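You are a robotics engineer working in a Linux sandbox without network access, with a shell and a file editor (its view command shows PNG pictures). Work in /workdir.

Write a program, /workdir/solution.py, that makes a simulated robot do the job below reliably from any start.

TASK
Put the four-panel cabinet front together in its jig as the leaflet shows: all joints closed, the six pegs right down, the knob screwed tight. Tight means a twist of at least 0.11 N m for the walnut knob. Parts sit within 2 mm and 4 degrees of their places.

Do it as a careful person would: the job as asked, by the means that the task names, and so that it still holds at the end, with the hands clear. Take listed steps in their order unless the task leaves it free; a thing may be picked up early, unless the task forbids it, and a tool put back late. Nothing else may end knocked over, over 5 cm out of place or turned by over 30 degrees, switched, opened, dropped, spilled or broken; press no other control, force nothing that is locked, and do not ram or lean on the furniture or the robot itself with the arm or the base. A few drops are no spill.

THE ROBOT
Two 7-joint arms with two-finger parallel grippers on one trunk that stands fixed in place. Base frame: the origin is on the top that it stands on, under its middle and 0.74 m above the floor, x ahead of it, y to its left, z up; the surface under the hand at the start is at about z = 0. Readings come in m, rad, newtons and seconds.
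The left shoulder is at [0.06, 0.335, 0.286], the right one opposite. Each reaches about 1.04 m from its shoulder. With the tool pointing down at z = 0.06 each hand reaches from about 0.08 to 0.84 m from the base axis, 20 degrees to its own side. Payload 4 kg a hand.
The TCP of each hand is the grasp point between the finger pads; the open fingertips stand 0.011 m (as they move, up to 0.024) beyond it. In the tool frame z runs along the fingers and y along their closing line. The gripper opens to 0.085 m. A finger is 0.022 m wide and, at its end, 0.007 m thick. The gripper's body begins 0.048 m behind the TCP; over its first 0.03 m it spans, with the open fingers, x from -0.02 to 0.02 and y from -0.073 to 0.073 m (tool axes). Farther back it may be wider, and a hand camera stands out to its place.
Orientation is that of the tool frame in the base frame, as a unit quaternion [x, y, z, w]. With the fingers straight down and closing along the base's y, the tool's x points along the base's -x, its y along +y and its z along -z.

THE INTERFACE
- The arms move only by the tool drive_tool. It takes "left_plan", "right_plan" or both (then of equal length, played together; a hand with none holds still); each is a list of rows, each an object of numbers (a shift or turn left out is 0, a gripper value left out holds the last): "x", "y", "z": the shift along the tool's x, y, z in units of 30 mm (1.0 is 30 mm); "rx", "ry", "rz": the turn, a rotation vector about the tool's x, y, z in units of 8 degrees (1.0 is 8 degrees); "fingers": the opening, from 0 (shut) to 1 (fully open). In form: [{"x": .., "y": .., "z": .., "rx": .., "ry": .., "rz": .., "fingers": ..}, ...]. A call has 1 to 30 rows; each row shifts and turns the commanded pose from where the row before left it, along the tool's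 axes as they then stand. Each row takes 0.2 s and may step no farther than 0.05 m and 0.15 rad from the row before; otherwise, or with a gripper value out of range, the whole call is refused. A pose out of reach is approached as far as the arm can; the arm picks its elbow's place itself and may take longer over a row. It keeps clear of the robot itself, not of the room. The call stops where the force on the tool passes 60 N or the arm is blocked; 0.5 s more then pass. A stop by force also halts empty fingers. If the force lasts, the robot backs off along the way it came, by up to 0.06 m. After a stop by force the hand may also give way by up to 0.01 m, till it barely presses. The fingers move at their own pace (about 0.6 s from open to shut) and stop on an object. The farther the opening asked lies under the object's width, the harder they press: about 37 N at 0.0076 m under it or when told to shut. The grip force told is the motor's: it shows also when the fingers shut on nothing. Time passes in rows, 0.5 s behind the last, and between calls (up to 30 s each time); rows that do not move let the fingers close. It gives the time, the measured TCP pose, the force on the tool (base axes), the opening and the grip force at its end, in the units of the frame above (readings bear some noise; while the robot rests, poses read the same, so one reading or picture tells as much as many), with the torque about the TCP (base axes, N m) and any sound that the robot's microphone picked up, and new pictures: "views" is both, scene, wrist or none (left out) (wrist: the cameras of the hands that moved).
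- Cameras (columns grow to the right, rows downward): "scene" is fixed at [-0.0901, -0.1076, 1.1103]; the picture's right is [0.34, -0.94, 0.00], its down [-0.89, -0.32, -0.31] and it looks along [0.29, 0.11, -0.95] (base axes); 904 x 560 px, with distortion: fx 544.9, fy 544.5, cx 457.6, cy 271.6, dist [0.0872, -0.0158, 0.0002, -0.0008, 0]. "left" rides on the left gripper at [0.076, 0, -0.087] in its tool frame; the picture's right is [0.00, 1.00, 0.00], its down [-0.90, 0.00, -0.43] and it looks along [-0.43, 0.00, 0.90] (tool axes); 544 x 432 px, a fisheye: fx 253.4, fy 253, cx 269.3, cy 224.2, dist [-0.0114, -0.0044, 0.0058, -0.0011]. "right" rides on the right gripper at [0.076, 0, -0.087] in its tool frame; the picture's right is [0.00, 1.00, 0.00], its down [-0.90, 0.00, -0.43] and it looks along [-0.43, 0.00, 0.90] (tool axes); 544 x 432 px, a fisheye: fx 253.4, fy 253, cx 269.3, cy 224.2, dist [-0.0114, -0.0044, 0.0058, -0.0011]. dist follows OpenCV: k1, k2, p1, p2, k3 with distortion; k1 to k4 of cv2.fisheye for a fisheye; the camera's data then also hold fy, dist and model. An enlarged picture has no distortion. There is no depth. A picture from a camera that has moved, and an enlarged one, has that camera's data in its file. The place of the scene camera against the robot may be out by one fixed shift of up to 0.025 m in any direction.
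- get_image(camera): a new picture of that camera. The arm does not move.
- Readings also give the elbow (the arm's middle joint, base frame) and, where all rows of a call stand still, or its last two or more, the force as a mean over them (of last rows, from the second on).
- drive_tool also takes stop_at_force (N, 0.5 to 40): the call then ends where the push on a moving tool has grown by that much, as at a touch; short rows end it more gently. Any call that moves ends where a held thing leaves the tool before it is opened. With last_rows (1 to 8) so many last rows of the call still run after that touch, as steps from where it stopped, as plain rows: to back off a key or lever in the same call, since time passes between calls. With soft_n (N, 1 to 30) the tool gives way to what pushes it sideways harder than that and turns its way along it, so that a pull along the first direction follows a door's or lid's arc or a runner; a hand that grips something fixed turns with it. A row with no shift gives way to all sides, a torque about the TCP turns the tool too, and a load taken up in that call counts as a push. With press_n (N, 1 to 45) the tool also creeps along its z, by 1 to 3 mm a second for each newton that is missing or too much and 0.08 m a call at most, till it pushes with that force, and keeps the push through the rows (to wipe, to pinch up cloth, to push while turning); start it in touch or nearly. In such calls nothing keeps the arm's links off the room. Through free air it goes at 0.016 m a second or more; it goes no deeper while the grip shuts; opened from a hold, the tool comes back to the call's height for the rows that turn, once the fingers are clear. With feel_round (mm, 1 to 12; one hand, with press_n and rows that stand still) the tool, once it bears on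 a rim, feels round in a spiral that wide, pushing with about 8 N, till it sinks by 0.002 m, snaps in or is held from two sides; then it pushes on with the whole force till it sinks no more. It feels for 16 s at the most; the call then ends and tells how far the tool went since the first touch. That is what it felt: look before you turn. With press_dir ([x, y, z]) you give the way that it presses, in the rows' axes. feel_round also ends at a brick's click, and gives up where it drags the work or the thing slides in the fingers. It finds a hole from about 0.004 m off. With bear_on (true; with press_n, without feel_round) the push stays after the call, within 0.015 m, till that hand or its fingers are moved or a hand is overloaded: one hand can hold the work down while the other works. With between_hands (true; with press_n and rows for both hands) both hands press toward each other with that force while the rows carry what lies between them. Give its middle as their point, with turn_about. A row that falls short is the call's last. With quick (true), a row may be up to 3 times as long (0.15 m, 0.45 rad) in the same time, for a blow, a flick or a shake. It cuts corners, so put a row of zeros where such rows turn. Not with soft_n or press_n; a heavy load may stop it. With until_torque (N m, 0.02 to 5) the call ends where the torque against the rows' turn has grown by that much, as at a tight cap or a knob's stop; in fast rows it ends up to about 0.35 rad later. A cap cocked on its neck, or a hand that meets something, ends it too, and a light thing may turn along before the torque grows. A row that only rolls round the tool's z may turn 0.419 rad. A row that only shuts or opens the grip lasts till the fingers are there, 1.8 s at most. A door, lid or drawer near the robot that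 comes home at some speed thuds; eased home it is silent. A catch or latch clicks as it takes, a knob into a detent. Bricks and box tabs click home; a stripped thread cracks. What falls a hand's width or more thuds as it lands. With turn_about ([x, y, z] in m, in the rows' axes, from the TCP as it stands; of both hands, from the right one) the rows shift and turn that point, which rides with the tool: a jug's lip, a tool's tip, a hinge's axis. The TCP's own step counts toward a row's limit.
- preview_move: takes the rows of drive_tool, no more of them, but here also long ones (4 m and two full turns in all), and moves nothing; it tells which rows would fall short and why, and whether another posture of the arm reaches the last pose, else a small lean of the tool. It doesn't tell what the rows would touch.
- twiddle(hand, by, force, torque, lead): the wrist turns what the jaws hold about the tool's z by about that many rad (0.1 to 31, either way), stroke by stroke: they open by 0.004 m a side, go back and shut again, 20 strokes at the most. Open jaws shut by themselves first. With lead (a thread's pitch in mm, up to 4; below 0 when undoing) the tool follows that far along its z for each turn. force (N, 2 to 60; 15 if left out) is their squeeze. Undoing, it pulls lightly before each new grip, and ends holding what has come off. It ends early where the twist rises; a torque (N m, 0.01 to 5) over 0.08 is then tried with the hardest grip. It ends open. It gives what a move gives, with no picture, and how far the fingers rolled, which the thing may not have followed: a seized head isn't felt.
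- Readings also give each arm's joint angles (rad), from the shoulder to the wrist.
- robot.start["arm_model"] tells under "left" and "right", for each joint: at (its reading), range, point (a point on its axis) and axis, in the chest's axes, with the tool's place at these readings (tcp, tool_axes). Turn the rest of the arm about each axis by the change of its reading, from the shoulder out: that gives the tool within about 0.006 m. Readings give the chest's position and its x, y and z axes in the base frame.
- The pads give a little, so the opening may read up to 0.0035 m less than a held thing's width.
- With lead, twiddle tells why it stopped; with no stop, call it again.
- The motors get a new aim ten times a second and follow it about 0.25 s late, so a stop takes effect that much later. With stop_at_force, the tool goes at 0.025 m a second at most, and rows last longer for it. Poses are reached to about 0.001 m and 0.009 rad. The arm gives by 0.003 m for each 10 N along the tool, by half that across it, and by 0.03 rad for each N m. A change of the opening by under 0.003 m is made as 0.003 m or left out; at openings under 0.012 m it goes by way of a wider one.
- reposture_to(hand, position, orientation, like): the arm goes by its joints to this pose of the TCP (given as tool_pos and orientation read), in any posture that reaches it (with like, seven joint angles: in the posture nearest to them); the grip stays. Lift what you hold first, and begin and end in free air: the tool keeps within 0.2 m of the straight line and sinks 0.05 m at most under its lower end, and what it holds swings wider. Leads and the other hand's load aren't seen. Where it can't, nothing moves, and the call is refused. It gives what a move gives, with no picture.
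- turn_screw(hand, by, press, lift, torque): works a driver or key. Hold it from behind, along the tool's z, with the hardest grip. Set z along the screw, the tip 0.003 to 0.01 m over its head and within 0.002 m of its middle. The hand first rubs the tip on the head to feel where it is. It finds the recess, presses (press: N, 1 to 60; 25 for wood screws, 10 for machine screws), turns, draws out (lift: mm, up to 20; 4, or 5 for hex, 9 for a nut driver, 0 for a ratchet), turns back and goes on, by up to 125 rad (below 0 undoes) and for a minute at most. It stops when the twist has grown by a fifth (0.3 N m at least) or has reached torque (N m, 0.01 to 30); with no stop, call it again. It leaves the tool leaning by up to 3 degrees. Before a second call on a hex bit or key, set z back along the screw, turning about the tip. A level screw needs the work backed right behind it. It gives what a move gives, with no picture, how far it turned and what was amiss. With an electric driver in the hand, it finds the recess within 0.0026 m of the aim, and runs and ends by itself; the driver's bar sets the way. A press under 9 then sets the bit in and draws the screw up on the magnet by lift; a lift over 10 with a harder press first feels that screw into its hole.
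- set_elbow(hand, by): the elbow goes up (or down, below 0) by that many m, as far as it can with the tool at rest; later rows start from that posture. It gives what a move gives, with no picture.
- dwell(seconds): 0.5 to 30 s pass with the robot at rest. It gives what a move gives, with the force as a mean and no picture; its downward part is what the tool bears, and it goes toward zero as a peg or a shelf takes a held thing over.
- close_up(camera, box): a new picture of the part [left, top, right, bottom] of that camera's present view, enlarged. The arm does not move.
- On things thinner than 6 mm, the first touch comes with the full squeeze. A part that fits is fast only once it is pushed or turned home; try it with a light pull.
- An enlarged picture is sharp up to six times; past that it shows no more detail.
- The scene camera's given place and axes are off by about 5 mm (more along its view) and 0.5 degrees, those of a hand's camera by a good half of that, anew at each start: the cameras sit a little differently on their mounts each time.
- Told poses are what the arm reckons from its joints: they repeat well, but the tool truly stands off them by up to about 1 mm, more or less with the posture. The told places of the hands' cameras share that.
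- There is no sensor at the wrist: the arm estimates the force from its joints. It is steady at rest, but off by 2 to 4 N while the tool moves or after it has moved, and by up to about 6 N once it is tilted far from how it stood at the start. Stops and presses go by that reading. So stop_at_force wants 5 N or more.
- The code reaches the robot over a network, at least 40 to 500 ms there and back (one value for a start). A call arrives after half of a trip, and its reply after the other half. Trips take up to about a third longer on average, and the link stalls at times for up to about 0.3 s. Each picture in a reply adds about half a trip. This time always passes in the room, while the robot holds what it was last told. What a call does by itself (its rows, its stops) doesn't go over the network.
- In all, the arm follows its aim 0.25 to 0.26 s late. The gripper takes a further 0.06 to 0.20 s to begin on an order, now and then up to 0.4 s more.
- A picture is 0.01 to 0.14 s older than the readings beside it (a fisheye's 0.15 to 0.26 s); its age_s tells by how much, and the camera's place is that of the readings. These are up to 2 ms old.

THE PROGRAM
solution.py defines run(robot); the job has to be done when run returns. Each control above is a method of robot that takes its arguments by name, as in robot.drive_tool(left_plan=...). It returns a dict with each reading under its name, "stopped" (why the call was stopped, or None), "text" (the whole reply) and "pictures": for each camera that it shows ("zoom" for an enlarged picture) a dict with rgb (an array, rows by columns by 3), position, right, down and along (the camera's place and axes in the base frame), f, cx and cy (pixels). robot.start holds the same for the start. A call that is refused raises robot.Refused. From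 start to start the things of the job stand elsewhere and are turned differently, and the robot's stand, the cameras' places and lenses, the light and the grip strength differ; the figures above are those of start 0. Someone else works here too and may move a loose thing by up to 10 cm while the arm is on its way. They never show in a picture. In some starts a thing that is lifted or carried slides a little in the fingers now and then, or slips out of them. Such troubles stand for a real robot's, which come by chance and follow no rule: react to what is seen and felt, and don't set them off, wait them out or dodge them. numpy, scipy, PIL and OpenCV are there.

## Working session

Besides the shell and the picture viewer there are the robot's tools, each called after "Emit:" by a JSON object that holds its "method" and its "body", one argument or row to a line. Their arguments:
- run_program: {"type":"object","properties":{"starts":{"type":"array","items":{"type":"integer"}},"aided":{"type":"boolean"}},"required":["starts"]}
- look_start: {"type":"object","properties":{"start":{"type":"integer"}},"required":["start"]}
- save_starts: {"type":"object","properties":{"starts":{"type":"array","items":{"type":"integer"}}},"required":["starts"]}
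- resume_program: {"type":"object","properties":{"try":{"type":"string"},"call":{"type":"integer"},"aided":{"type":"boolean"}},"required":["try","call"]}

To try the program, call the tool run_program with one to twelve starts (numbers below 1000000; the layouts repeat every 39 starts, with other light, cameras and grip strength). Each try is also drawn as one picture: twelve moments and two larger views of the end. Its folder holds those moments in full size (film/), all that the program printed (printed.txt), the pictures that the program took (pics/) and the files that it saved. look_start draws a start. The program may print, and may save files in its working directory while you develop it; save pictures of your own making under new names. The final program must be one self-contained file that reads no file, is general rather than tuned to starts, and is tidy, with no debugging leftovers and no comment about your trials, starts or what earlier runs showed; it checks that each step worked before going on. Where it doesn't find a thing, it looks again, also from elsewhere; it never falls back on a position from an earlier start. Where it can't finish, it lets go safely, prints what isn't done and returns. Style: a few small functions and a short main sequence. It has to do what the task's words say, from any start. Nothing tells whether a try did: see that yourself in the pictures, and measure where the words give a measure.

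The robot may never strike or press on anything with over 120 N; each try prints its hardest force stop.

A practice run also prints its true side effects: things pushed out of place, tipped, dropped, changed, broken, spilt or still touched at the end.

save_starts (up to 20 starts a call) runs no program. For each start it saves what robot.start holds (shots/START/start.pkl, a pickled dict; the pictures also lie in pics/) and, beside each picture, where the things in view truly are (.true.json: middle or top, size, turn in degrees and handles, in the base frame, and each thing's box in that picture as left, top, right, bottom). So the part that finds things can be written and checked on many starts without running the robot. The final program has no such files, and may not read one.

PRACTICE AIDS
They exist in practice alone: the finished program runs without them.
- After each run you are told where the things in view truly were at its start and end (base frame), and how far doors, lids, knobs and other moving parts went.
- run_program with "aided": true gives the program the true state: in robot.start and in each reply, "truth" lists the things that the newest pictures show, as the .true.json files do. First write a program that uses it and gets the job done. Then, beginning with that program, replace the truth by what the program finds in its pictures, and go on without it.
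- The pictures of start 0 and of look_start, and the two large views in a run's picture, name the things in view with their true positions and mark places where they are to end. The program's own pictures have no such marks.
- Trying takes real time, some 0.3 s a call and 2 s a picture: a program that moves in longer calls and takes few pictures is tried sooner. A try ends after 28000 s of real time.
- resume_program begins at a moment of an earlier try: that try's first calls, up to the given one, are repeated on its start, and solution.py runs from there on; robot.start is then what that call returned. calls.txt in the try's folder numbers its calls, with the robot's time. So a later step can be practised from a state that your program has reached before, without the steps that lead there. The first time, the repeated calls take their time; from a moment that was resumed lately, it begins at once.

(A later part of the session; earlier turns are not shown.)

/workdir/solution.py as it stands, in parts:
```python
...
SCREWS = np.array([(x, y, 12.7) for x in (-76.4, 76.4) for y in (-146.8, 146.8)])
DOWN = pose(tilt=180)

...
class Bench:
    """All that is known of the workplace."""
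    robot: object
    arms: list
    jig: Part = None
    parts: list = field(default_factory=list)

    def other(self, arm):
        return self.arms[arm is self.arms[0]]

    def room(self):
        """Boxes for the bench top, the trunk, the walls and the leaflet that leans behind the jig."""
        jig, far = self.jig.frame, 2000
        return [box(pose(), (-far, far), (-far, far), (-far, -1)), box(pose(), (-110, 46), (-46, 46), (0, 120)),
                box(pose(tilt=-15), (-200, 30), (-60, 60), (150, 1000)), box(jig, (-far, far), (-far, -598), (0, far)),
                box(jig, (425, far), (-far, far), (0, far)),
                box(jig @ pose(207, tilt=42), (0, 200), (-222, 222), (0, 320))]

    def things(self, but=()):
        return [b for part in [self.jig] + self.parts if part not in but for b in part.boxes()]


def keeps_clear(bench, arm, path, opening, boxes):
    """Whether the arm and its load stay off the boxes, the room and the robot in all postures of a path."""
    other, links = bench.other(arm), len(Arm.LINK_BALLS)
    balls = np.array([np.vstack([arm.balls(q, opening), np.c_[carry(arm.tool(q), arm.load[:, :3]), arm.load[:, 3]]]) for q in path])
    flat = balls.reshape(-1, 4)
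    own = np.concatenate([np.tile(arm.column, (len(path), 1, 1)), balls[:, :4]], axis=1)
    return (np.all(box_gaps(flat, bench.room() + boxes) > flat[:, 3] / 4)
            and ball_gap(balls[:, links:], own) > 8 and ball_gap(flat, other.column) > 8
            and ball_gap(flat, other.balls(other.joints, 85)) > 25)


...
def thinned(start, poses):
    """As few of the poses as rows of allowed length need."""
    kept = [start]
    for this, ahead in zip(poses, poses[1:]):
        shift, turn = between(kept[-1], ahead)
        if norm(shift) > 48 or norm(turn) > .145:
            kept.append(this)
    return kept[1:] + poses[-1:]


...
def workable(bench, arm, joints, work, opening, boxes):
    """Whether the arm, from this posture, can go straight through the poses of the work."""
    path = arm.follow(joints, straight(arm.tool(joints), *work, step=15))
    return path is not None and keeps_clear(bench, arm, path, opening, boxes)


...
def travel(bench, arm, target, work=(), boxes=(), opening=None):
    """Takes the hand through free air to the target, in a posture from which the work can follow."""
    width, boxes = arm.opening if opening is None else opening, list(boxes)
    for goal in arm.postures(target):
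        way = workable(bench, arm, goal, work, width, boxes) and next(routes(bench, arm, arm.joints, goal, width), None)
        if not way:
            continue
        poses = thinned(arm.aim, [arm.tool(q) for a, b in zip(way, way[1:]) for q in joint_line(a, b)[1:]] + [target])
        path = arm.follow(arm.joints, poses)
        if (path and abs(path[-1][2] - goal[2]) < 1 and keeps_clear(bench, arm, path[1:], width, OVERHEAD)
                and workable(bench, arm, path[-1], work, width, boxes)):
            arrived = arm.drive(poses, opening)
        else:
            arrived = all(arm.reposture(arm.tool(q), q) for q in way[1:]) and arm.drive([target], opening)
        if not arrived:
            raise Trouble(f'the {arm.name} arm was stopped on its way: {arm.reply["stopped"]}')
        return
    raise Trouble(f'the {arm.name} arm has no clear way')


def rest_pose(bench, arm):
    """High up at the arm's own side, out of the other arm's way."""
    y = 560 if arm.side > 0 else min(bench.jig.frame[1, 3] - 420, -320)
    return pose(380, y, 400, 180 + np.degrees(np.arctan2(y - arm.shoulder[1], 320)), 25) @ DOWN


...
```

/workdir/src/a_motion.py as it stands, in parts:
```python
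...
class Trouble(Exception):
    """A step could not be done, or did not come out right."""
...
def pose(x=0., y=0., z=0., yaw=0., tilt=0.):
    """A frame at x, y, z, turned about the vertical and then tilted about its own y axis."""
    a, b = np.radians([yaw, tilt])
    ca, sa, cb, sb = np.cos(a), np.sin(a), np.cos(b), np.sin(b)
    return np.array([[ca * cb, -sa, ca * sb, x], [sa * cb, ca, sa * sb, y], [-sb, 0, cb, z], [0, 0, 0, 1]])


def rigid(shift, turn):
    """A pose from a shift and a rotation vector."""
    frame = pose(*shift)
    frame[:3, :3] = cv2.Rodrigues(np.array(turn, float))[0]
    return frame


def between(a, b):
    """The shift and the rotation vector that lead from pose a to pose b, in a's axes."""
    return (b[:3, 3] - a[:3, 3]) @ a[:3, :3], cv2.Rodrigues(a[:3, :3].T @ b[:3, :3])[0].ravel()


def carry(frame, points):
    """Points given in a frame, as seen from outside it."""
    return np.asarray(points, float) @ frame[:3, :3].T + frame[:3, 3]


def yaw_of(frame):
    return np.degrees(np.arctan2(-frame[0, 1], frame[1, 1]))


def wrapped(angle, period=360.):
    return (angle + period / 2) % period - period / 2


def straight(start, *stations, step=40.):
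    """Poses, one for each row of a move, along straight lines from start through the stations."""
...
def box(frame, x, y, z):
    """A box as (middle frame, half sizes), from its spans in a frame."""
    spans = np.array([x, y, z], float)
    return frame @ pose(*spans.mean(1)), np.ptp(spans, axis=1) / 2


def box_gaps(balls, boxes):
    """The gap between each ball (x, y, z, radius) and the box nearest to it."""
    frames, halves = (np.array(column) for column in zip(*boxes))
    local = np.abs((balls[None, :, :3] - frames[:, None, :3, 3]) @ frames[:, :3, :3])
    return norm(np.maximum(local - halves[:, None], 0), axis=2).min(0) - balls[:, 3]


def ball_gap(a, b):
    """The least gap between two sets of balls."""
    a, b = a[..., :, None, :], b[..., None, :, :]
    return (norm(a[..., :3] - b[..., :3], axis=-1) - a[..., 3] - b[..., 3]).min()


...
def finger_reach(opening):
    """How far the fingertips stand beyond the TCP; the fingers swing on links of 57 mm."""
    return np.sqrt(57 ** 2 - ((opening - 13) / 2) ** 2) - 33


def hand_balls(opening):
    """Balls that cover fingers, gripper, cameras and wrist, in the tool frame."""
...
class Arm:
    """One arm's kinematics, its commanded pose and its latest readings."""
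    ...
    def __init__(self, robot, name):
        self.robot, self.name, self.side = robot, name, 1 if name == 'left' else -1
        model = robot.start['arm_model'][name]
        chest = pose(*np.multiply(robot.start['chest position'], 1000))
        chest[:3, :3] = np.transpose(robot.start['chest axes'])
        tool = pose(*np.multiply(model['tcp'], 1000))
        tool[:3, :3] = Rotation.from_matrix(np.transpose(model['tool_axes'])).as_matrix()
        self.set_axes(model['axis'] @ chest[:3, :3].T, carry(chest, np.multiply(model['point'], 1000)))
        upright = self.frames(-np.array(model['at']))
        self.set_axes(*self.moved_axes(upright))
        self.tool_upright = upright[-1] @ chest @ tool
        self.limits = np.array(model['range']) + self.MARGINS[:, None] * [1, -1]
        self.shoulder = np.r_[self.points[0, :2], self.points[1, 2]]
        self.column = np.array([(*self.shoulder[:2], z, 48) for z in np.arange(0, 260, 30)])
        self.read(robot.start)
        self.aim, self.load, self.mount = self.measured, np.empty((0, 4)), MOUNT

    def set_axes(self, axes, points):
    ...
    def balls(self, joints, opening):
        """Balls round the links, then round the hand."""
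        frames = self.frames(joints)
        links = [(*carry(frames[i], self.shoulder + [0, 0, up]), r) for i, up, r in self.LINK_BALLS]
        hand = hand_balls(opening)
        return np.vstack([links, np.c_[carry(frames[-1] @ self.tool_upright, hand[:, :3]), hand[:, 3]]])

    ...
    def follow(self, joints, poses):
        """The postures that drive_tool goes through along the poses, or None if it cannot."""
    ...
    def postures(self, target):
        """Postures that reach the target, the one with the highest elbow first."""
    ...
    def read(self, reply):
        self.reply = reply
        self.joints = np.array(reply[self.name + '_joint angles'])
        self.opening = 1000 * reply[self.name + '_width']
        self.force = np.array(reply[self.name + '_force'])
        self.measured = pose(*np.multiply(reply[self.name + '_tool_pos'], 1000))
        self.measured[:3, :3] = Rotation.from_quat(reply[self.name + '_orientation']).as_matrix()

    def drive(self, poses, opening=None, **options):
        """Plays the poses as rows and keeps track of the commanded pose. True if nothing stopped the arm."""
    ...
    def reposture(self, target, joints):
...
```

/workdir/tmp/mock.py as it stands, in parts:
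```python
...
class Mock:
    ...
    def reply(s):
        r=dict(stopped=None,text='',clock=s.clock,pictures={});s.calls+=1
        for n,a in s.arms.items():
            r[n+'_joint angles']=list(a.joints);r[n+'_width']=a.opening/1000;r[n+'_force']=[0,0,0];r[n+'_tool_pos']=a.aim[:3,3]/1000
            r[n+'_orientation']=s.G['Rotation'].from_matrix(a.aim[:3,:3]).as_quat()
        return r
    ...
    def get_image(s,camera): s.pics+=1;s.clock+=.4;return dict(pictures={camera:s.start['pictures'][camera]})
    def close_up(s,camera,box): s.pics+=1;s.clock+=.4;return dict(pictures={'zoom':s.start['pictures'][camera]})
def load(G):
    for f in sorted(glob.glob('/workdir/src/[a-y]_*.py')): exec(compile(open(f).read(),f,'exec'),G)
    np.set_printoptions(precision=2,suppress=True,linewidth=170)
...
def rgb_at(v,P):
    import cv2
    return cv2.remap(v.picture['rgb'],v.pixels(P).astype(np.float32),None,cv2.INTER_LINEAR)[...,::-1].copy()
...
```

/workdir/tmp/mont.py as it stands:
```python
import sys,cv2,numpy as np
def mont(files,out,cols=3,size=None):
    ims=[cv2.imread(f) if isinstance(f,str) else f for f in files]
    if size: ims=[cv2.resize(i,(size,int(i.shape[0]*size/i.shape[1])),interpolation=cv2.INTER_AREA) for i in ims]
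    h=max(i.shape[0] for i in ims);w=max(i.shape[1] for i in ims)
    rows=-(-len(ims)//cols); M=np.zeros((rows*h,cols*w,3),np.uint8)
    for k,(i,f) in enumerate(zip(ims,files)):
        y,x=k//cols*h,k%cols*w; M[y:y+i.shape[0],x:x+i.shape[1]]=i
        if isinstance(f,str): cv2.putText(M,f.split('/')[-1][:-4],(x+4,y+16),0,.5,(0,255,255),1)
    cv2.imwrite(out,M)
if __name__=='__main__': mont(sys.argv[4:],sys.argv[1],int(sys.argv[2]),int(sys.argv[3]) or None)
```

View /workdir/tmp/a.jpg

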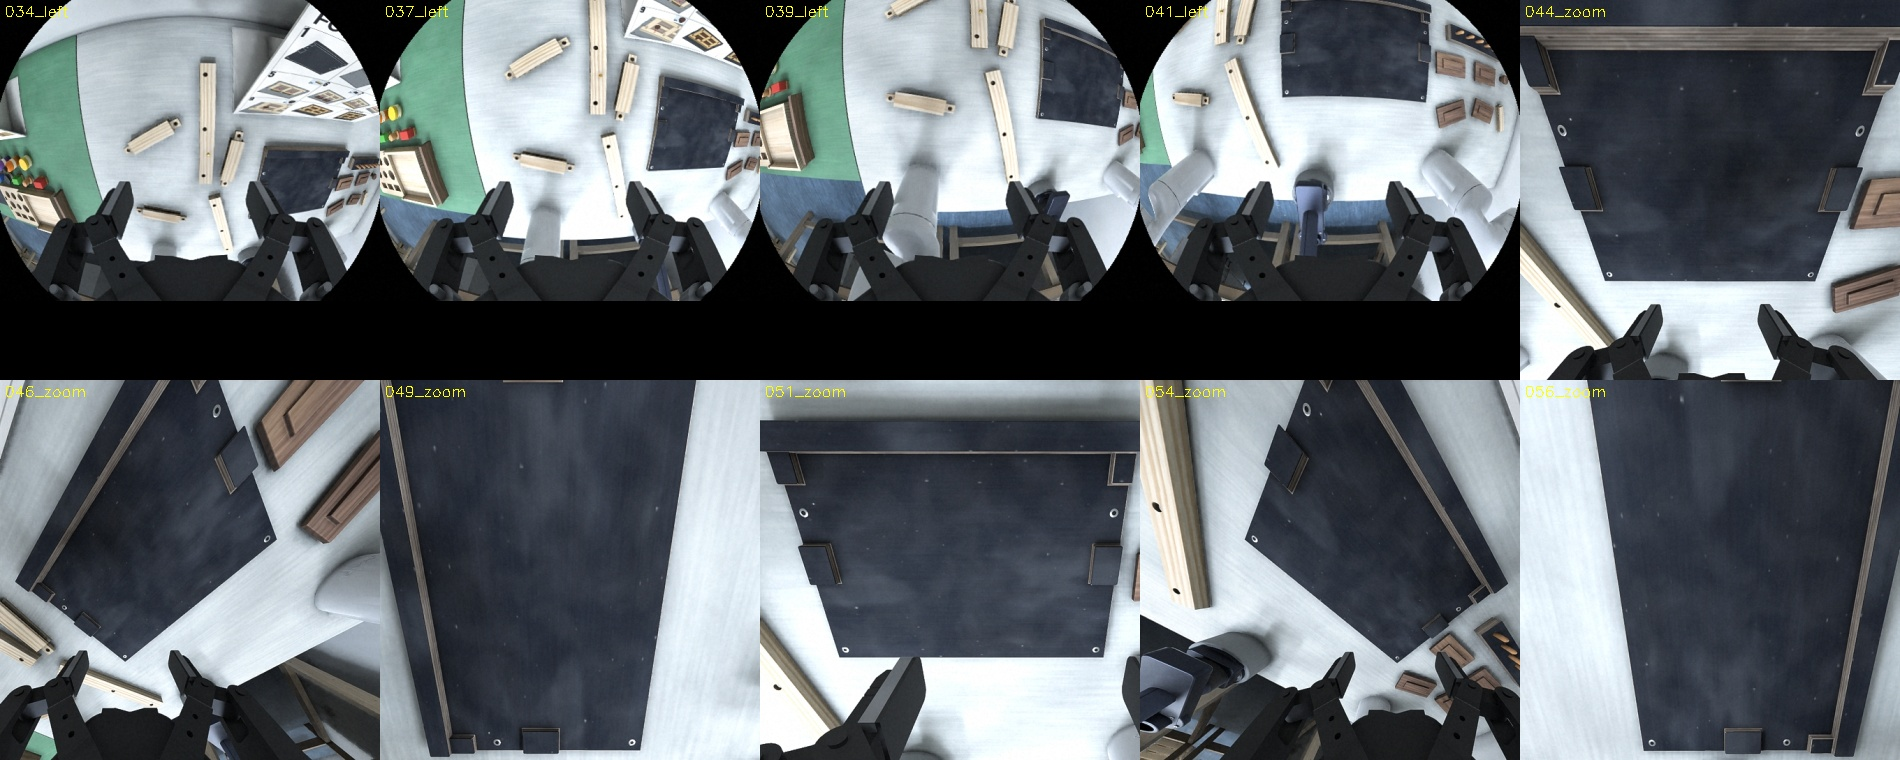

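```bash
cd /workdir && cat > src/b_world.py <<'E'


# ---------------------------------------------------------------- the things and the room

BOARD = 12.
SHAPES = {
    'stile': [((-138, 138), (-16, 16), (0, 20))],
    'rail': [((-53, 53), (-16, 16), (0, 20)), ((-73, 73), (-9, 9), (6, 14))],
    'muntin': [((-40.8, 40.8), (-11, 11), (0, 20)), ((-46.5, 46.5), (-5, 5), (6, 14))],
    'panel': [((-46.3, 46.3), (-26.25, 26.25), (6.3, 14)), ((-30.5, 30.5), (-11, 11), (0, 19))],
    'knob': [((-14, 14), (-14, 14), (0, 29.5))],
    'peg': [((-4, 4), (-4, 4), (0, 42))],
    'rack': [((-104.5, 104.5), (-20, 20), (0, 24))],
    'jig': [((-86.5, 147), (-157.5, 157.5), (0, BOARD)), ((126, 147), (-157.5, 157.5), (0, 29)),
            ((101, 126), (138.5, 157.5), (0, 22)), ((101, 126), (-157.5, -138.5), (0, 22)),
            ((6, 47.5), (130.4, 162), (0, 22)), ((6, 47.5), (-162, -130.4), (0, 22))],
}
HOLES = {'stile': [(-114, 5, 20), (0, 5, 20), (114, 5, 20)], 'rail': [(-64, 0, 14), (64, 0, 14)]}
STUD = (-57, -5, 20)
SCREWS = np.array([(x, y, 12.7) for x in (-76.4, 76.4) for y in (-146.8, 146.8)])
DOWN = pose(tilt=180)
OVERHEAD = [box(pose(), (-2000, 2000), (-2000, 2000), (0, 56))]


@dataclass(eq=False)
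class Part:
    kind: str
    frame: np.ndarray = None
    name: str = ''
    fitted: bool = False

    def boxes(self):
        stud = [box(self.frame @ pose(*STUD), (-3, 3), (-3, 3), (0, 8))] if self.name == 'knob stile' else []
        return [box(self.frame, *spans) for spans in SHAPES[self.kind]] + stud

    def corners(self, margin=0.):
        low, high = np.min(SHAPES[self.kind], (0, 2)) - [margin, margin, 0], np.max(SHAPES[self.kind], (0, 2)) + [margin, margin, 0]
        return carry(self.frame, list(itertools.product(*zip(low, high))))


@dataclass
class Bench:
    """All that is known of the workplace."""
    robot: object
    arms: list
    jig: Part = None
    leaflet: np.ndarray = None
    parts: list = field(default_factory=list)

    def other(self, arm):
        return self.arms[arm is self.arms[0]]

    def room(self):
        """Boxes for the bench top, the trunk, the walls and the leaflet's stand."""
        jig, far = self.jig.frame, 2000
        return [box(pose(), (-far, far), (-far, far), (-far, -1)), box(pose(), (-110, 46), (-46, 46), (0, 120)),
                box(pose(tilt=-15), (-200, 30), (-60, 60), (150, 1000)), box(jig, (-far, far), (-far, -598), (0, far)),
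                box(jig, (425, far), (-far, far), (0, far)), box(self.leaflet, (-8, 335), (-214, 214), (-300, 0))]

    def things(self, but=None):
        return [b for part in [self.jig] + self.parts if part is not but and part.frame is not None for b in part.boxes()]


# ---------------------------------------------------------------- moving through free air

def rest_pose(bench, arm):
    """High up at the arm's own side, out of the other arm's way."""
    y = 560 if arm.side > 0 else min(bench.jig.frame[1, 3] - 420, -320)
    return pose(380, y, 400, 180 + np.degrees(np.arctan2(y - arm.shoulder[1], 320)), 25) @ DOWN


def parked(bench, arm):
    return norm(between(arm.aim, rest_pose(bench, arm))[0]) < 30


def making_way(bench, arm):
    """Balls round an arm as it stands while the other one works."""
    return arm.balls(arm.joints if parked(bench, arm) else next(arm.postures(rest_pose(bench, arm))), 85)


def keeps_clear(bench, arm, path, opening, boxes, neighbour):
    """Whether the arm and its load stay off the boxes, the room and the robot in all postures of a path."""
    balls = np.array([arm.balls(joints, opening) for joints in path])
    flat = balls.reshape(-1, 4)
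    own = np.concatenate([np.tile(arm.column, (len(path), 1, 1)), balls[:, :4]], axis=1)
    return (np.all(box_gaps(flat, bench.room() + boxes) > flat[:, 3] / 4) and ball_gap(flat, neighbour) > 20
            and ball_gap(flat, bench.other(arm).column) > 8 and ball_gap(balls[:, len(arm.LINK_BALLS):], own) > 8)


def joint_line(a, b):
    return list(np.linspace(a, b, int(np.abs(b - a).max() / .04) + 2))


def thinned(start, poses):
    """As few of the poses as rows of allowed length need."""
    kept = [start]
    for this, ahead in zip(poses, poses[1:]):
        shift, turn = between(kept[-1], ahead)
        if norm(shift) > 48 or norm(turn) > .145:
            kept.append(this)
    return kept[1:] + poses[-1:]


def ways(arm, start, goal):
    """Ways between two postures, each as the postures to go through, the most direct first."""
    yield [start, goal]
    yield [start, *(next(arm.postures(pose(z=90) @ arm.tool(q)), q) for q in (start, goal)), goal]
    for swing in np.random.default_rng(0).normal(size=(60, 7)) * np.linspace(.15, .6, 60)[:, None]:
        yield [start, np.clip((start + goal) / 2 + swing - [0, .2, 0, .1, 0, 0, 0], *arm.limits.T), goal]


def workable(bench, arm, joints, work, opening, boxes, neighbour):
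    """Whether the arm, from this posture, can go straight through the poses of the work."""
    path = arm.follow(joints, straight(arm.tool(joints), *work, step=15))
    return path is not None and keeps_clear(bench, arm, path, opening, boxes, neighbour)


def reachable(bench, arm, target, work=(), opening=85., boxes=OVERHEAD):
    neighbour = making_way(bench, bench.other(arm))
    return any(workable(bench, arm, joints, work, opening, boxes, neighbour) for joints in arm.postures(target))


def move(bench, arm, target, work=(), opening=85., boxes=OVERHEAD):
    """Takes the hand to the target, into a posture from which the work can follow with that opening among the boxes."""
    other = bench.other(arm)
    neighbour, width = other.balls(other.joints, 85), arm.opening if len(arm.load) else 85

    def clear(path):
        return keeps_clear(bench, arm, path, width, OVERHEAD, neighbour)

    for goal in arm.postures(target):
        if not workable(bench, arm, goal, work, opening, boxes, neighbour):
            continue
        for way in ways(arm, arm.joints, goal):
            line = [joints for a, b in zip(way, way[1:]) for joints in joint_line(a, b)[1:]]
            if not clear(line[::-2]):
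                continue
            poses = thinned(arm.aim, [arm.tool(joints) for joints in line] + [target])
            path, fingers = arm.follow(arm.joints, poses), None if len(arm.load) else 85
            if path and abs(path[-1][2] - goal[2]) < 1 and clear(path[1:]) and workable(bench, arm, path[-1], work, opening, boxes, neighbour):
                arrived = arm.drive(poses, fingers)
            else:
                arrived = all(arm.reposture(arm.tool(joints), joints) for joints in way[1:]) and arm.drive([target], fingers)
            if not arrived:
                raise Trouble(f'the {arm.name} arm was stopped on its way: {arm.reply["stopped"]}')
            return
    raise Trouble(f'the {arm.name} arm has no clear way')


def park(bench, arm):
    other = bench.other(arm)
    if not parked(bench, arm):
        if not keeps_clear(bench, arm, [arm.joints], arm.opening, [], other.balls(other.joints, 85)):
            arm.drive(straight(arm.aim, pose(y=-40 * arm.side, z=20) @ arm.aim))
        move(bench, arm, rest_pose(bench, arm))


def travel(bench, arm, target, *demands):
    """Like move, with the other arm making way first."""
    park(bench, bench.other(arm))
    move(bench, arm, target, *demands)


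def awkwardness(bench, arm, tool):
    """A measure of how ill a pose suits an arm: far off, with a twisted wrist, or only after a change of arms."""
    out = tool[:2, 3] - arm.shoulder[:2]
    twist = wrapped(yaw_of(tool) - 180 - np.degrees(np.arctan2(out[1], out[0])))
    return max(norm(out) - 450, 0) / 120 + (twist / 130) ** 2 + .7 * parked(bench, arm)
E
python3 - <<'E'
s=open('/workdir/src/a_motion.py').read()
s=s.replace('''        """Balls round the links, then round the hand."""''','''        """Balls round the links, then round the hand and its load."""''')
s=s.replace("        hand = hand_balls(opening)\n","        hand = np.vstack([hand_balls(opening), self.load])\n")
s=s.replace("np.empty((0, 4)), MOUNT","np.empty((0, 4)), MOUNT\n        self.jig, self.tint = None, 0.")
s=s.replace("DOWN = pose","DOWN = pose")
open('/workdir/src/a_motion.py','w').write(s)
E
cat > src/c_view.py <<'E'


# ---------------------------------------------------------------- pictures

MOUNT = pose(76.2, 0, -87, tilt=-25.47) @ pose(yaw=90)


def grid(frame, x, y, z, step):
    """Points of a flat patch in a frame; rows run along its x and columns along its y."""
    xs, ys = (np.arange(low, high + step / 2, step) for low, high in (x, y))
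    return carry(frame, np.stack(np.broadcast_arrays(xs[:, None], ys, float(z)), axis=-1))


def project(lens, points):
    """The pixels of points given in the camera's frame."""
    off_axis = np.maximum(norm(points[..., :2], axis=-1, keepdims=True), 1e-9)
    angle = np.arctan2(off_axis, points[..., 2:])
    if lens.get('model') == 'fisheye':
        radius = angle * np.polyval([*lens['dist'][::-1], 1], angle ** 2)
    else:
        radius = np.tan(np.minimum(angle, 1.5))
    return points[..., :2] / off_axis * radius * [lens['f'], lens.get('fy', lens['f'])] + [lens['cx'], lens['cy']]


def crossed(eye, points, boxes):
    """Which of the sight lines from the eye to the points pass through one of the boxes."""
    hit = np.zeros(points.shape[:-1], bool)
    for frame, half in boxes:
        start = carry(inv(frame), eye)
        rays = carry(inv(frame), points) - start + 1e-9
        near, far = (-half * np.sign(rays) - start) / rays, (half * np.sign(rays) - start) / rays
        hit |= np.maximum(near.max(-1), 0) < np.minimum(far.min(-1), 1)
    return hit


def in_sight(tool, points, opening, blockers):
    """Which points the camera of a hand at this pose sees, past its own fingers and the blocking balls."""
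    rays = carry(inv(tool), points) - MOUNT[:3, 3]
    ranges = norm(rays, axis=-1, keepdims=True)
    _, down, along = np.moveaxis(rays / ranges @ MOUNT[:3, :3], -1, 0)
    seen = (along > .48) & (down > -.73)
    for x, last, inner in ((14, finger_reach(opening) + 3, 3), (-12, finger_reach(opening) + 3, 3), (20, -10, 22), (20, -31, 50)):
        share = (x - MOUNT[0, 3]) / np.minimum(rays[..., 0], -1e-6)
        y, z = np.abs(rays[..., 1] * share) - opening / 2, MOUNT[2, 3] + rays[..., 2] * share
        seen &= ~((share < 1) & (z < last) & (y > -inner) & (y < 26 - z / 2))
    middles = carry(inv(tool), blockers[:, :3]) - MOUNT[:3, 3]
    along = rays / ranges @ middles.T
    near = np.sum(middles ** 2, axis=1) - along ** 2 < (blockers[:, 3] + 4) ** 2
    return seen & ~np.any(near & (along > 0) & (along < ranges), axis=-1)


class View:
    """A hand camera's picture with the pose that it was taken from."""

    def __init__(self, bench, arm, picture):
        other = bench.other(arm)
        balls = np.vstack([arm.column, arm.balls(arm.joints, 85)[:6], other.column, other.balls(other.joints, 85)])
        self.arm, self.picture, self.opening, self.blockers = arm, picture, arm.opening, balls[balls[:, 3] > 10]
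        self.tool, self.camera = arm.measured, arm.measured @ arm.mount

    def pixels(self, points):
        return project(self.picture, carry(inv(self.camera), points))

    def rgb(self, points):
        """Red, green and blue at a two-dimensional array of points."""
        image = self.picture['rgb'].astype(np.float32)
        return np.moveaxis(cv2.remap(image, self.pixels(points).astype(np.float32), None, cv2.INTER_LINEAR), -1, 0)

    def colours(self, points):
        """Brightness, warmth and greenness, on a logarithmic scale so that shade leaves the last two alone."""
        red, green, blue = np.log(self.rgb(points) + 6)
        return np.array([(red + green + blue) / 3, red - blue, green - (red + blue) / 2])

    def sees(self, points):
        pixels = self.pixels(points)
        inside = np.all((pixels > 1) & (pixels < np.array(self.picture['rgb'].shape[1::-1]) - 2), axis=-1)
        return inside & in_sight(self.tool, points, self.opening, self.blockers)


def look(bench, arm, points=None):
    """A new picture: the whole view, or enlarged to the given points."""
    if points is None:
        return View(bench, arm, bench.robot.get_image(camera=arm.name)['pictures'][arm.name])
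    lens = bench.robot.start['pictures'][arm.name]
    pixels = project(lens, carry(inv(arm.measured @ arm.mount), points)).reshape(-1, 2)
    size = np.array(lens['rgb'].shape[1::-1])
    low = np.clip(pixels.min(0), 0, size - 40).astype(int)
    high = np.clip(pixels.max(0), low + 40, size).astype(int)
    return View(bench, arm, bench.robot.close_up(camera=arm.name, box=[*low.tolist(), *high.tolist()])['pictures']['zoom'])


def camera_at(eye, yaw, tilt=0.):
    """The tool pose that puts the hand's camera at the place eye."""
    return pose(*eye, yaw, tilt) @ DOWN @ pose(*-MOUNT[:3, 3])


def look_at(bench, points, eyes, enlarged=True):
    """A picture of the points from the first of the places eyes that a camera can get to and see them from, or None."""
    blockers = np.vstack([arm.column for arm in bench.arms])
    for eye in eyes:
        if crossed(np.array(eye), points, bench.room()[1:]).any():
            continue
        choices = [(arm, camera_at(eye, yaw)) for arm in bench.arms for yaw in range(0, 360, 30)]
        for arm, tool in sorted(choices, key=lambda choice: awkwardness(bench, *choice)):
            if in_sight(tool, points, 85, blockers).all() and reachable(bench, arm, tool):
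                travel(bench, arm, tool)
                return look(bench, arm, points if enlarged else None)
    return None
E
cat > src/d_find.py <<'E'


# ---------------------------------------------------------------- finding things on the bench

MAP_X, MAP_Y, MAP_STEP = (-30, 750), (-840, 750), 3.
MATERIAL = {'jig': 'dark', 'rack': 'dark', 'stile': 'pine', 'rail': 'pine', 'muntin': 'pine', 'panel': 'walnut', 'knob': 'walnut'}
LEAFLET_MARKS = [((15, 72), (-168, -86), -1), ((30, 70), (-8, 60), -1), ((12, 70), (-74, -40), 1),
                 ((12, 72), (-204, -180), 1), ((55, 80), (72, 95), 1), ((0, 6), (-170, 60), 1)]


def soft(value, width):
    return np.clip(value / width, -1, 1)


def material_maps(bench, views):
    """For each material a map of the bench: 1 where it lies, -1 where it does not, 0 where nothing was seen."""
    points, total, weights = grid(pose(), MAP_X, MAP_Y, 17, MAP_STEP), 0, 1e-30
    for view in views:
        eye, seen = view.camera[:3, 3], view.sees(points)
        if bench.jig:
            seen &= ~crossed(eye, points, bench.room()[1:]) & (carry(inv(bench.jig.frame), points)[..., 1] < 595)
        colours, ranges, glare = view.colours(points), norm(points - eye, axis=-1), view.rgb(points).max(0) > 243
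        top = np.median(colours[:, seen & ~glare & (colours[0] > np.percentile(colours[0, seen & ~glare], 70) - .4)], axis=1)
        weight = seen * np.where(glare, .03, 1) * (eye[2] / ranges) ** 6 / ranges ** 2
        total, weights, view.arm.tint = total + weight * (colours - top[:, None, None]), weights + weight, top[1]
    bright, warm, green = (cv2.GaussianBlur(layer, (0, 0), .6) for layer in total / weights)
    wood, walnut = soft(warm - .11, .06), soft(-green - .015 - (bright + .1) / 30, .015)
    maps = {'pine': np.minimum(wood, -walnut), 'walnut': np.minimum(wood, walnut),
            'dark': np.maximum(soft(-bright - .65, .2), soft(warm - .5, .1))}
    return {name: (layer * (weights > 1e-20)).astype(np.float32) for name, layer in maps.items()}


def footprint(kind, points, margin=0.):
    """Which points, given in a part's frame, lie in its outline from above."""
    x, y = points[..., 0], points[..., 1]
    if kind == 'knob':
        return np.hypot(x, y) < 14 + margin
    return np.any([(x > a - margin) & (x < b + margin) & (y > c - margin) & (y < d + margin)
                   for (a, b), (c, d), _ in SHAPES[kind]], axis=0)


def covered(part, margin=0.):
    return footprint(part.kind, grid(inv(part.frame), MAP_X, MAP_Y, 0, MAP_STEP), margin)


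def best_match(layer, kind):
    """The place on a map that looks most like the outline of this kind of thing, and how much (1 at best)."""
    reach = MAP_STEP * ((np.hypot(*np.abs(SHAPES[kind]).max((0, 2))[:2]) + 12) // MAP_STEP)
    best = -1, None
    for yaw in {'knob': [0], 'jig': range(-12, 13, 2), 'stile': range(0, 180, 2)}.get(kind, range(0, 180, 4)):
        points = grid(pose(yaw=-yaw), (-reach, reach), (-reach, reach), 0, MAP_STEP)
        inner, outer = footprint(kind, points), footprint(kind, points, 11) & ~footprint(kind, points, 2)
        scores = cv2.filter2D(layer, -1, (inner / inner.sum() - outer / outer.sum()) / 2, borderType=cv2.BORDER_CONSTANT)
        _, score, _, (column, row) = cv2.minMaxLoc(scores)
        if score > best[0]:
            best = score, pose(MAP_X[0] + row * MAP_STEP, MAP_Y[0] + column * MAP_STEP, 0, yaw)
    return best


def find_jig(bench, views):
    """Finds the jig roughly in the hands' first pictures, or else from farther back."""
    for arm in bench.arms + [None]:
        score, frame = best_match(material_maps(bench, views)['dark'], 'jig')
        if score > .5:
            return Part('jig', frame)
        if arm:
            arm.drive(straight(arm.aim, pose(-60, 0, 50) @ arm.aim))
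            views.append(look(bench, arm))
    raise Trouble('the jig is not to be seen')


def find_leaflet(bench, views):
    """The plane of the leaflet that leans behind the jig, found by the two dark drawings at its foot."""
    patches = [(grid(pose(), up, across, 0, 8).reshape(-1, 3), sign) for up, across, sign in LEAFLET_MARKS]
    marks, signs = np.vstack([p for p, _ in patches]), np.concatenate([[sign] * len(p) for p, sign in patches])
    best = np.array([226., 0, 0])
    for steps in ([0], range(-200, 201, 10), [0]), (range(-24, 25, 8), (-8, 0, 8), range(-9, 10, 3)):
        guesses = best + list(itertools.product(*steps))
        frames = [bench.jig.frame @ pose(x, y, 7, yaw, -60) for x, y, yaw in guesses]
        points, scores = np.array([carry(frame, marks) for frame in frames]), 0
        for view in views:
            bright, seen = view.colours(points)[0], view.sees(points)
            scores = scores + np.sum(soft(bright - np.log(np.percentile(view.picture['rgb'], 80)) + .4, .25) * signs * seen, axis=1)
        best = guesses[np.argmax(scores)]
    return frames[np.argmax(scores)]


def find_parts(bench, views, wanted=None):
    """Seeks the wanted part and all that are no longer where they were; returns those that it could not find."""
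    maps = material_maps(bench, views)
    parts = [part for part in bench.parts if part.kind in MATERIAL]
    sought = [part for part in parts if part is wanted or part.frame is None
              or not part.fitted and maps[MATERIAL[part.kind]][covered(part)].mean() < -.2]
    maps['dark'][covered(bench.jig, 5)] = -1
    missing = []
    for part in sorted(parts, key=lambda part: part in sought):
        if part in sought:
            score, frame = best_match(maps[MATERIAL[part.kind]], part.kind)
            if score < .55:
                missing.append(part)
                continue
            on_board = footprint('jig', carry(inv(bench.jig.frame), frame[:3, 3]))
            part.frame, part.name = pose(z=BOARD * on_board) @ frame, ''
        for layer in maps.values():
            layer[covered(part, 5)] = -1
    return missing


def looks(bench, arm, stations, points=None):
    """Pictures with the hand's camera at or over each of the stations (x, y, z, yaw) that it can get to."""
    for x, y, z, yaw in stations:
        tool = next((t for t in (camera_at((x, y, z + up), yaw) for up in (0, 60)) if reachable(bench, arm, t)), None)
        if tool is not None:
            travel(bench, arm, tool)
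            yield look(bench, arm, points)


def survey(bench, arm, shift=0.):
    """Pictures of the arm's half of the bench."""
    y = bench.jig.frame[1, 3]
    stations = [(x + shift, y + arm.side * (out - shift), 370, 180) for x, out in ((600, 360), (350, 360), (290, 60))]
    return list(looks(bench, arm, stations))


def screw_sightings(view, jig, reach=20):
    """The jig's screws that a picture shows, each as (number, its line of sight in the camera's frame)."""
    radii = norm(grid(pose(), (-6, 6), (-6, 6), 0, .25), axis=-1)
    ring = cv2.GaussianBlur(((radii > 1.6) & (radii < 3.6)).astype(np.float32), (0, 0), 2)
    for number, screw in enumerate(SCREWS):
        points = grid(jig @ pose(*screw), (-reach - 6, reach + 6), (-reach - 6, reach + 6), 0, .25)
        scores = cv2.matchTemplate(view.rgb(points).mean(0), ring, cv2.TM_CCOEFF_NORMED)
        _, score, _, (column, row) = cv2.minMaxLoc(scores)
        patch = points[row:row + 49:24, column:column + 49:24]
        if score > .6 and view.sees(patch).all():
            yield number, carry(inv(view.camera), patch[1, 1])


def calibrate(bench, arm):
    """Finds how the hand's camera truly sits, and where the jig is, from the jig's screws seen from several sides."""
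    jig, sightings = bench.jig.frame, []
    stations = (10, -20, 290, 270), (30, -30, 220, 225), (0, 0, 200, 180), (110, -60, 300, 180), (30, 30, 220, 135), (10, 20, 290, 90)
    stations = [(*carry(jig, (x, y * arm.side, z)), yaw * arm.side) for x, y, z, yaw in stations]
    for view in looks(bench, arm, stations, carry(jig, SCREWS * [1.3, 1.15, 1])):
        sightings += [(view.tool, *sighting) for sighting in screw_sightings(view, jig)]
    if len(sightings) < 12:
        raise Trouble("the jig's screws are not to be seen")

    def misses(guess):
        mount, screws = arm.mount @ rigid(guess[:3], guess[3:6] / 100), carry(jig @ pose(*guess[6:]), SCREWS)
        seen = [(carry(inv(tool @ mount), screws[number]), line) for tool, number, line in sightings]
        return np.r_[np.ravel([(point - line * point[2] / line[2])[:2] for point, line in seen]), guess[:6] / 20, guess[8] * 3]

    found = least_squares(misses, np.zeros(10), loss='soft_l1', f_scale=.3).x
    arm.mount = arm.mount @ rigid(found[:3], found[3:6] / 100)
    arm.jig = bench.jig.frame = jig @ pose(*found[6:])
E
cat > src/e_measure.py <<'E'


# ---------------------------------------------------------------- measuring a part from close by

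def circle(x, y, z, radius, sense):
    """Edge points round a circle, as rows of (x, y, z, normal x, normal y)."""
    angles = np.linspace(0, 2 * np.pi, 24, endpoint=False)
    return [(x + radius * c, y + radius * s, z, sense * c, sense * s) for c, s in zip(np.cos(angles), np.sin(angles))]


def outline(kind):
    """Edge points round a part's top faces, their normals pointing off the wood."""
    if kind in ('knob', 'peg'):
        return np.array(circle(0, 0, 25, 13.9, 1) if kind == 'knob' else circle(0, 0, 40, 4, 1))
    edges = []
    for (_, length), (_, width), (_, top) in SHAPES[kind]:
        for sign in (-1, 1):
            edges += [(x, sign * width, top, 0, sign) for x in np.linspace(2 - length, length - 2, 36)]
            edges += [(sign * length, y, top, sign, 0) for y in np.linspace(1.5 - width, width - 1.5, 14)]
    return np.array(edges)


def visible_edges(bench, view, part):
    """The edge points that stand free in the picture, with a last column: 1 if something dark lies behind them."""
    eye, edges = view.camera[:3, 3], outline(part.kind)
    beside = carry(part.frame, edges[:, :3] + np.c_[1.5 * edges[:, 3:], np.zeros(len(edges))])
    behind = eye + (beside - eye) * eye[2] / (eye[2] - beside[:, 2:])
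    board, *blocks = bench.jig.boxes()
    others = [b for other in bench.parts if other is not part and other.kind != 'rack' for b in other.boxes()]
    if part.kind in ('knob', 'peg'):
        free = np.sum((carry(inv(part.frame), eye) - edges[:, :3])[:, :2] * edges[:, 3:], axis=1) < 5
    else:
        free = ~crossed(eye, behind, part.boxes() + others + blocks)
    dark = crossed(eye, behind, [board]) & (part.kind not in ('knob', 'peg'))
    edges = np.c_[edges, dark][free]
    if part.name or part.kind == 'rail':
        holes = np.array([(*edge, 1) for hole in HOLES.get(part.kind, []) for edge in circle(*hole, 4.5, -1)]).reshape(-1, 6)
        edges = np.vstack([edges, holes[~crossed(eye, carry(part.frame, holes[:, :3] + [0, 0, .5]), part.boxes() + others)]])
    points = carry(part.frame, edges[:, :3])
    margins = points[:, None] + 4 * np.array([(1, 0, 0), (-1, 0, 0), (0, 1, 0), (0, -1, 0)])
    return edges[view.sees(margins).all(1) & ~crossed(eye, points, bench.room()[1:])]


def contrasts(view, frames, edges, gap):
    """For each frame and edge point, how much more like wood the picture is just inside the edge than just outside."""
    steps = np.c_[gap * edges[:, 3:5], np.zeros(len(edges))]
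    sides = []
    for points in (edges[:, :3] - steps, edges[:, :3] + steps):
        red, _, blue = view.rgb(points @ frames[:, :3, :3].transpose(0, 2, 1) + frames[:, None, :3, 3])
        sides.append(np.where(edges[:, 5], red / 3, np.clip(red - blue * np.exp(view.arm.tint), -5, 35)))
    return sides[0] - sides[1]


def measure(bench, view, part, reach=12.):
    """Moves the part's frame to where the picture shows its edges. False, and no change, if they are not there."""
    before = part.frame
    for step, count in ((reach / 6, 6), (.7, 3), (.2, 4)):
        edges = visible_edges(bench, view, part)
        if len(edges) < 8:
            part.frame = before
            return False
        middle = edges[:, :2].mean(0)
        turns = np.arange(-3, 4) * np.degrees(step / np.ptp(edges[:, 0]) * 2) if np.ptp(edges[:, 0]) > 30 else [0]
        moves = np.array(list(itertools.product(*[np.arange(-count, count + 1) * step] * 2, turns)))
        frames = part.frame @ np.array([pose(*middle + (x, y), 0, yaw) for x, y, yaw in moves]) @ pose(*-middle)
        scores = contrasts(view, frames, edges, max(step, .5)).mean(1) - norm(moves, axis=1) / step * .01
        part.frame = frames[np.argmax(scores)]
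    clear = contrasts(view, part.frame[None], edges, 1.2)[0] > 6
    if all(clear[group].mean() > .55 for group in (np.abs(edges[:, 3]) > .7, np.abs(edges[:, 4]) > .7) if group.sum() > 5):
        return True
    part.frame = before
    return False


def overhead_of(part, offsets):
    """Places for a camera, from offsets (along, across, up) in a part's frame."""
    return [carry(part.frame, offset) for offset in offsets]


def stile_marks(bench, stile):
    """Turns the stile's frame so that y points to its holes' side, and tells how much its top shows of a brass stud."""
    places = [(x, y, z) for z in (260, 340) for x in (0, 60, -60) for y in (0, 80, -80)]
    view = look_at(bench, stile.corners(12), overhead_of(stile, places))
    if view is None or not measure(bench, view, stile):
        raise Trouble('a stile is not where it was seen')
    sides = [stile.frame, stile.frame @ pose(yaw=180)]
    stile.frame = min(sides, key=lambda frame: sum(view.colours(grid(frame @ pose(*hole), (-2, 2), (-2, 2), 0, .5))[0].mean()
                                                   for hole in HOLES['stile']))
    warm = cv2.GaussianBlur(view.colours(grid(stile.frame @ pose(*STUD), (-15, 15), (-8, 8), 3, .5))[1], (0, 0), 2)
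    return warm.max() - np.median(warm)


def groove_mark(bench, rail, side):
    """How much darker the middle of a rail's side face is than its rims, or None if no camera can see it."""
    face = rail.frame @ pose(0, 16 * side) @ rigid((0, 0, 0), (np.pi / 2, 0, 0))
    places = [(x, side * y, z) for y, z in ((170, 190), (210, 260), (130, 220)) for x in (0, 90, -90, 170, -170)]
    view = look_at(bench, rail.corners(12), overhead_of(rail, places))
    if view is None:
        return None
    if not measure(bench, view, rail):
        raise Trouble('a rail is not where it was seen')
    face = rail.frame @ pose(0, 16 * side) @ rigid((0, 0, 0), (np.pi / 2, 0, 0))
    bright = np.median(view.colours(grid(face, (-46, 46), (0, 20), 0, .5))[0], axis=0)
    return bright[32:38].mean() - bright[19:27].mean()


def identify(bench):
    """Tells the stiles apart, and the rails, and which of their sides are grooved."""
    stiles = [part for part in bench.parts if part.kind == 'stile' and not part.name]
    for stile, _ in sorted(((stile, stile_marks(bench, stile)) for stile in stiles), key=lambda pair: pair[1]):
        stile.name = 'knob stile' if any(part.name == 'plain stile' for part in bench.parts) else 'plain stile'
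    rails = [part for part in bench.parts if part.kind == 'rail' and not part.name]
    marks = {rail: [groove_mark(bench, rail, side) for side in (1, -1)] for rail in rails}
    marks = {rail: [.2 if mark is None else mark for mark in pair] for rail, pair in marks.items()}
    for rail in sorted(rails, key=lambda rail: -min(marks[rail])):
        rail.name = 'end rail' if any(part.name == 'middle rail' for part in bench.parts) else 'middle rail'
        if marks[rail][1] > marks[rail][0]:
            rail.frame = rail.frame @ pose(yaw=180)
E
cat > src/f_handle.py <<'E'


# ---------------------------------------------------------------- taking and setting down

@dataclass
class Hold:
    """How an arm holds a part: the tool's pose in the part's frame, and the opening round the part."""
    arm: Arm
    grip: np.ndarray
    opening: float


def width_of(part):
    return 2. * SHAPES[part.kind][0][1][1]


def grip_pose(width, along, tip, yaw, tilt):
    """The tool's pose in a part's frame with the fingers' lowest corner at the height tip."""
    return pose(along, 0, tip + 11 * abs(np.sin(np.radians(tilt))), yaw, tilt) @ DOWN @ pose(z=-finger_reach(width))


def grips(part):
    """The ways to take a part, each as (cost, grip)."""
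    alongs = {'stile': (0, 30, -30, 70, -70, 105, -105), 'rail': (0, 20, -20, 38, -38), 'muntin': (0, 25, -25), 'panel': (0, 28, -28)}
    tips = {'rail': (12, 4), 'peg': (27,), 'knob': (11,)}.get(part.kind, (3.5,))
    yaws = range(0, 360, 30) if part.kind in ('knob', 'peg') else (0, 180)
    tilts = (0,) if part.kind in ('knob', 'peg') else (0, 12, -12, 25, -25, 40, -40, 52, -52)
    return [(abs(along) / 35 + abs(tilt) / 12 + (tilt < -20) + .1 * tips.index(tip), grip_pose(width_of(part), along, tip, yaw, tilt))
            for along in alongs.get(part.kind, (0,)) for tip in tips for yaw in yaws for tilt in tilts]


def approach(tool):
    """The poses that lead down to a grip: hovering, just above it, and at it."""
    return [pose(z=26) @ tool @ pose(z=-74), pose(z=26) @ tool, tool]


def can_do(bench, part, hold, frames):
    """Whether the hand can come down on the part at the first of the frames and go with it through the others."""
    hover, *work = approach(frames[0] @ hold.grip) + [frame @ hold.grip for frame in frames[1:]]
    boxes, balls = bench.things(but=part), hand_balls(hold.opening)
    fits = all(np.all(box_gaps(np.c_[carry(tool, balls[:, :3]), balls[:, 3]], boxes + bench.room()) > balls[:, 3] / 4) for tool in work[1:])
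    return fits and reachable(bench, hold.arm, hover, work, hold.opening, boxes)


def holds(bench, part, frames):
    """All ways to hold the part, each with its cost for work at these frames, the cheapest first."""
    choices = [(cost + sum(awkwardness(bench, arm, frame @ grip) for frame in frames), Hold(arm, grip, width_of(part) + 11))
               for cost, grip in grips(part) for arm in bench.arms]
    return sorted(choices, key=lambda choice: choice[0])


def plan_carry(bench, part, goals):
    """The cheapest (cost, hold, goal) that takes the part to one of the goals, or None."""
    choices = [(cost, hold, goal) for goal in goals for cost, hold in holds(bench, part, [part.frame, goal])]
    return next((choice for choice in sorted(choices, key=lambda choice: choice[0])
                 if can_do(bench, part, choice[1], [part.frame]) and can_do(bench, part, choice[1], [choice[2]])), None)


def free_spots(bench, part):
    """Frames on the bare bench where the part could lie for a while, the nearest to the jig first."""
    boxes = bench.things(but=part) + bench.room()[1:] + [box(pose(*arm.shoulder[:2]), (-50, 50), (-50, 50), (0, 300)) for arm in bench.arms]
    spots = grid(bench.jig.frame, (-200, 300), (-520, 520), 0, 40).reshape(-1, 3)
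    for spot in sorted(spots, key=lambda spot: norm(spot - bench.jig.frame[:3, 3])):
        for frame in (pose(*spot[:2], 0, yaw) for yaw in range(0, 360, 45)):
            edge = carry(frame, outline(part.kind)[:, :3])
            if box_gaps(np.c_[edge, np.zeros(len(edge))], boxes).min() > 25:
                yield frame


def plan_detour(bench, part, goals):
    """A (cost, hold, spot) that takes the part to a spot from which another hold takes it to one of the goals."""
    takes = list(itertools.islice((hold for _, hold in holds(bench, part, [part.frame]) if can_do(bench, part, hold, [part.frame])), 4))
    for spot in free_spots(bench, part) if takes else ():
        hold = next((hold for hold in takes if can_do(bench, part, hold, [spot])), None)
        before, part.frame = part.frame, spot
        onward = hold and plan_carry(bench, part, goals)
        part.frame = before
        if onward and onward[0] < 5:
            return onward[0] + 8, hold, spot
    return None


def hover(bench, part, hold, frames):
    """Brings the hand over the first of the frames, ready for work at them."""
    above, *work = approach(frames[0] @ hold.grip) + [frame @ hold.grip for frame in frames[1:]]
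    travel(bench, hold.arm, above, work, hold.opening, bench.things(but=part))


def feel(arm, *stations, force=12, step=5.):
    """Goes slowly through the stations; False if something pushed back harder than the force before the end."""
    return arm.drive(straight(arm.aim, *stations, step=step), stop_at_force=force)


def take(bench, part, hold):
    """Comes down on the part and shuts the fingers on it."""
    arm, (_, above, at) = hold.arm, approach(part.frame @ hold.grip)
    if not (arm.drive(straight(arm.aim, above), hold.opening) and feel(arm, at)):
        raise Trouble(f'the fingers met something on their way to the {part.kind}')
    arm.drive([at], 0)
    if not -4 < arm.opening - width_of(part) < 2:
        raise Trouble(f'the fingers did not get the {part.kind}')


def lift(part, hold):
    """Lifts the part that the fingers hold clear of all that lies about."""
    arm, (length, width, height) = hold.arm, np.max(SHAPES[part.kind], (0, 2))
    middles = [(x, 0, height / 2) for x in np.linspace(width - length, length - width, int(length / 12) + 1)]
    if not arm.drive(straight(arm.aim, *approach(arm.aim)[1::-1], step=25)):
        raise Trouble(f'the {part.kind} did not come up: {arm.reply["stopped"]}')
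    arm.load = np.c_[carry(inv(hold.grip), middles), np.full(len(middles), min(width, 16))]


def let_go(hold):
    """Opens the fingers and takes the hand up off the part."""
    arm = hold.arm
    arm.drive([arm.aim], hold.opening)
    arm.load = np.empty((0, 4))
    arm.drive(straight(arm.aim, *approach(arm.aim)[1::-1]))
    arm.drive([arm.aim], 85)


def set_down(bench, part, hold, goal):
    """Carries the lifted part to the goal and lowers it until it rests there."""
    arm, at = hold.arm, goal @ hold.grip
    hover(bench, part, hold, [goal])
    arm.load = np.empty((0, 4))
    if not arm.drive(straight(arm.aim, pose(z=20) @ at)) or arm.opening < width_of(part) - 5:
        raise Trouble(f'the {part.kind} slipped out of the fingers')
    feel(arm, pose(z=-1) @ at, force=10)
    part.frame = goal


def relocate(bench, part):
    """Seeks a part that is not where it was thought to be: from above that place, then over the whole bench."""
    near = look_at(bench, part.frame[None, :3, 3], [part.frame[:3, 3] + (x, y, 340) for x, y in ((0, 0), (80, 0), (80, 100), (80, -100))], False)
    views = [near] if near else []
    for shift in (0, 50, None):
        if views and not find_parts(bench, views, part):
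            return identify(bench)
        if shift is not None:
            views += [view for arm in bench.arms for view in survey(bench, arm, shift)]
    raise Trouble(f'a {part.kind} is not to be found')


def check_place(bench, arm, part, also=()):
    """Measures the part, and the others named, from where the hand hovers."""
    points = np.vstack([part.corners(14)] + [points for _, points in also])
    view = look(bench, arm, points)
    if not measure(bench, view, part):
        raise Trouble(f'the {part.kind} is not where it was thought to be')
    for other, _ in also:
        measure(bench, view, other, 4)
    return view


def fetch(bench, part, goals):
    """Carries the part to one of the goals, or to a spot on the way there where it can be taken better."""
    plan = plan_carry(bench, part, goals) or plan_detour(bench, part, goals)
    if plan is None:
        raise Trouble(f'no hand can take the {part.kind}')
    _, hold, goal = plan
    hover(bench, part, hold, [part.frame])
    check_place(bench, hold.arm, part)
    take(bench, part, hold)
    lift(part, hold)
    set_down(bench, part, hold, goal)
    let_go(hold)
E
cat > tmp/t8.py <<'E'
import sys;sys.path.insert(0,'tmp');from mock import *
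load(globals())
J=pickle.load(open('tmp/jigs.pkl','rb'))
for s in range(39):
    robot=Mock(s,globals());bench=Bench(robot,[Arm(robot,n) for n in('left','right')]);bench.jig=Part('jig',J[s])
    t=time.time();V=[View(bench,arm,robot.start['pictures'][arm.name]) for arm in bench.arms]
    L=find_leaflet(bench,V);o=inv(J[s])@L;J[s,'L']=L
    print(s,o[:2,3],round(yaw_of(o)),round(time.time()-t,1),end=' | ')
    P=grid(L,(-20,200),(-240,240),0,2);v=max(V,key=lambda v:v.sees(P).sum());im=rgb_at(v,P)[::-1,::-1].copy();cv2.rectangle(im,(15,0),(225,100),(0,0,255));J[s,'im']=im
from mont import mont
mont([J.pop((s,'im')) for s in range(39)],'tmp/a.jpg',6)
pickle.dump(J,open('tmp/jigs.pkl','wb'))
E
python3 tmp/t8.py
```

```text
0 [218. -40.] 3 0.1 | 1 [226. -60.] 0 0.1 | 2 [226.  40.] 3 0.1 | 3 [210. -88.] 6 0.1 | 4 [234.  18.] 0 0.1 | 5 [210. -22.] 0 0.1 | 6 [202. -90.] 3 0.1 | 7 [234. -20.] 0 0.1 | 8 [226.  -8.] 3 0.1 | 9 [226.  42.] 0 0.1 | 10 [218.  92.] 0 0.1 | 11 [226. -28.] 3 0.1 | 12 [226. -70.] 0 0.1 | 13 [218. -38.] 6 0.1 | 14 [218.  32.] 3 0.1 | 15 [226.  10.] 6 0.1 | 16 [226.   0.] 3 0.1 | 17 [210. -90.] 3 0.1 | 18 [226. -12.] -3 0.1 | 19 [202. -68.] 3 0.1 | 20 [242.  20.] 0 0.1 | 21 [210.  10.] 0 0.1 | 22 [234.   8.] 0 0.1 | 23 [218.  -8.] 3 0.1 | 24 [226. -90.] 3 0.1 | 25 [218.  80.] -3 0.1 | 26 [226. -58.] 0 0.1 | 27 [226. -52.] -3 0.1 | 28 [226.  22.] -6 0.1 | 29 [242.  78.] -3 0.1 | 30 [242. -80.] 0 0.1 | 31 [234. -40.] 0 0.1 | 32 [202. -52.] 0 0.1 | 33 [210. -90.] -3 0.1 | 34 [234. -38.] 0 0.1 | 35 [218.  42.] 0 0.1 | 36 [250.  68.] -3 0.1 | 37 [210. -30.] 0 0.1 | 38 [218. -80.] 6 0.1 | 
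```

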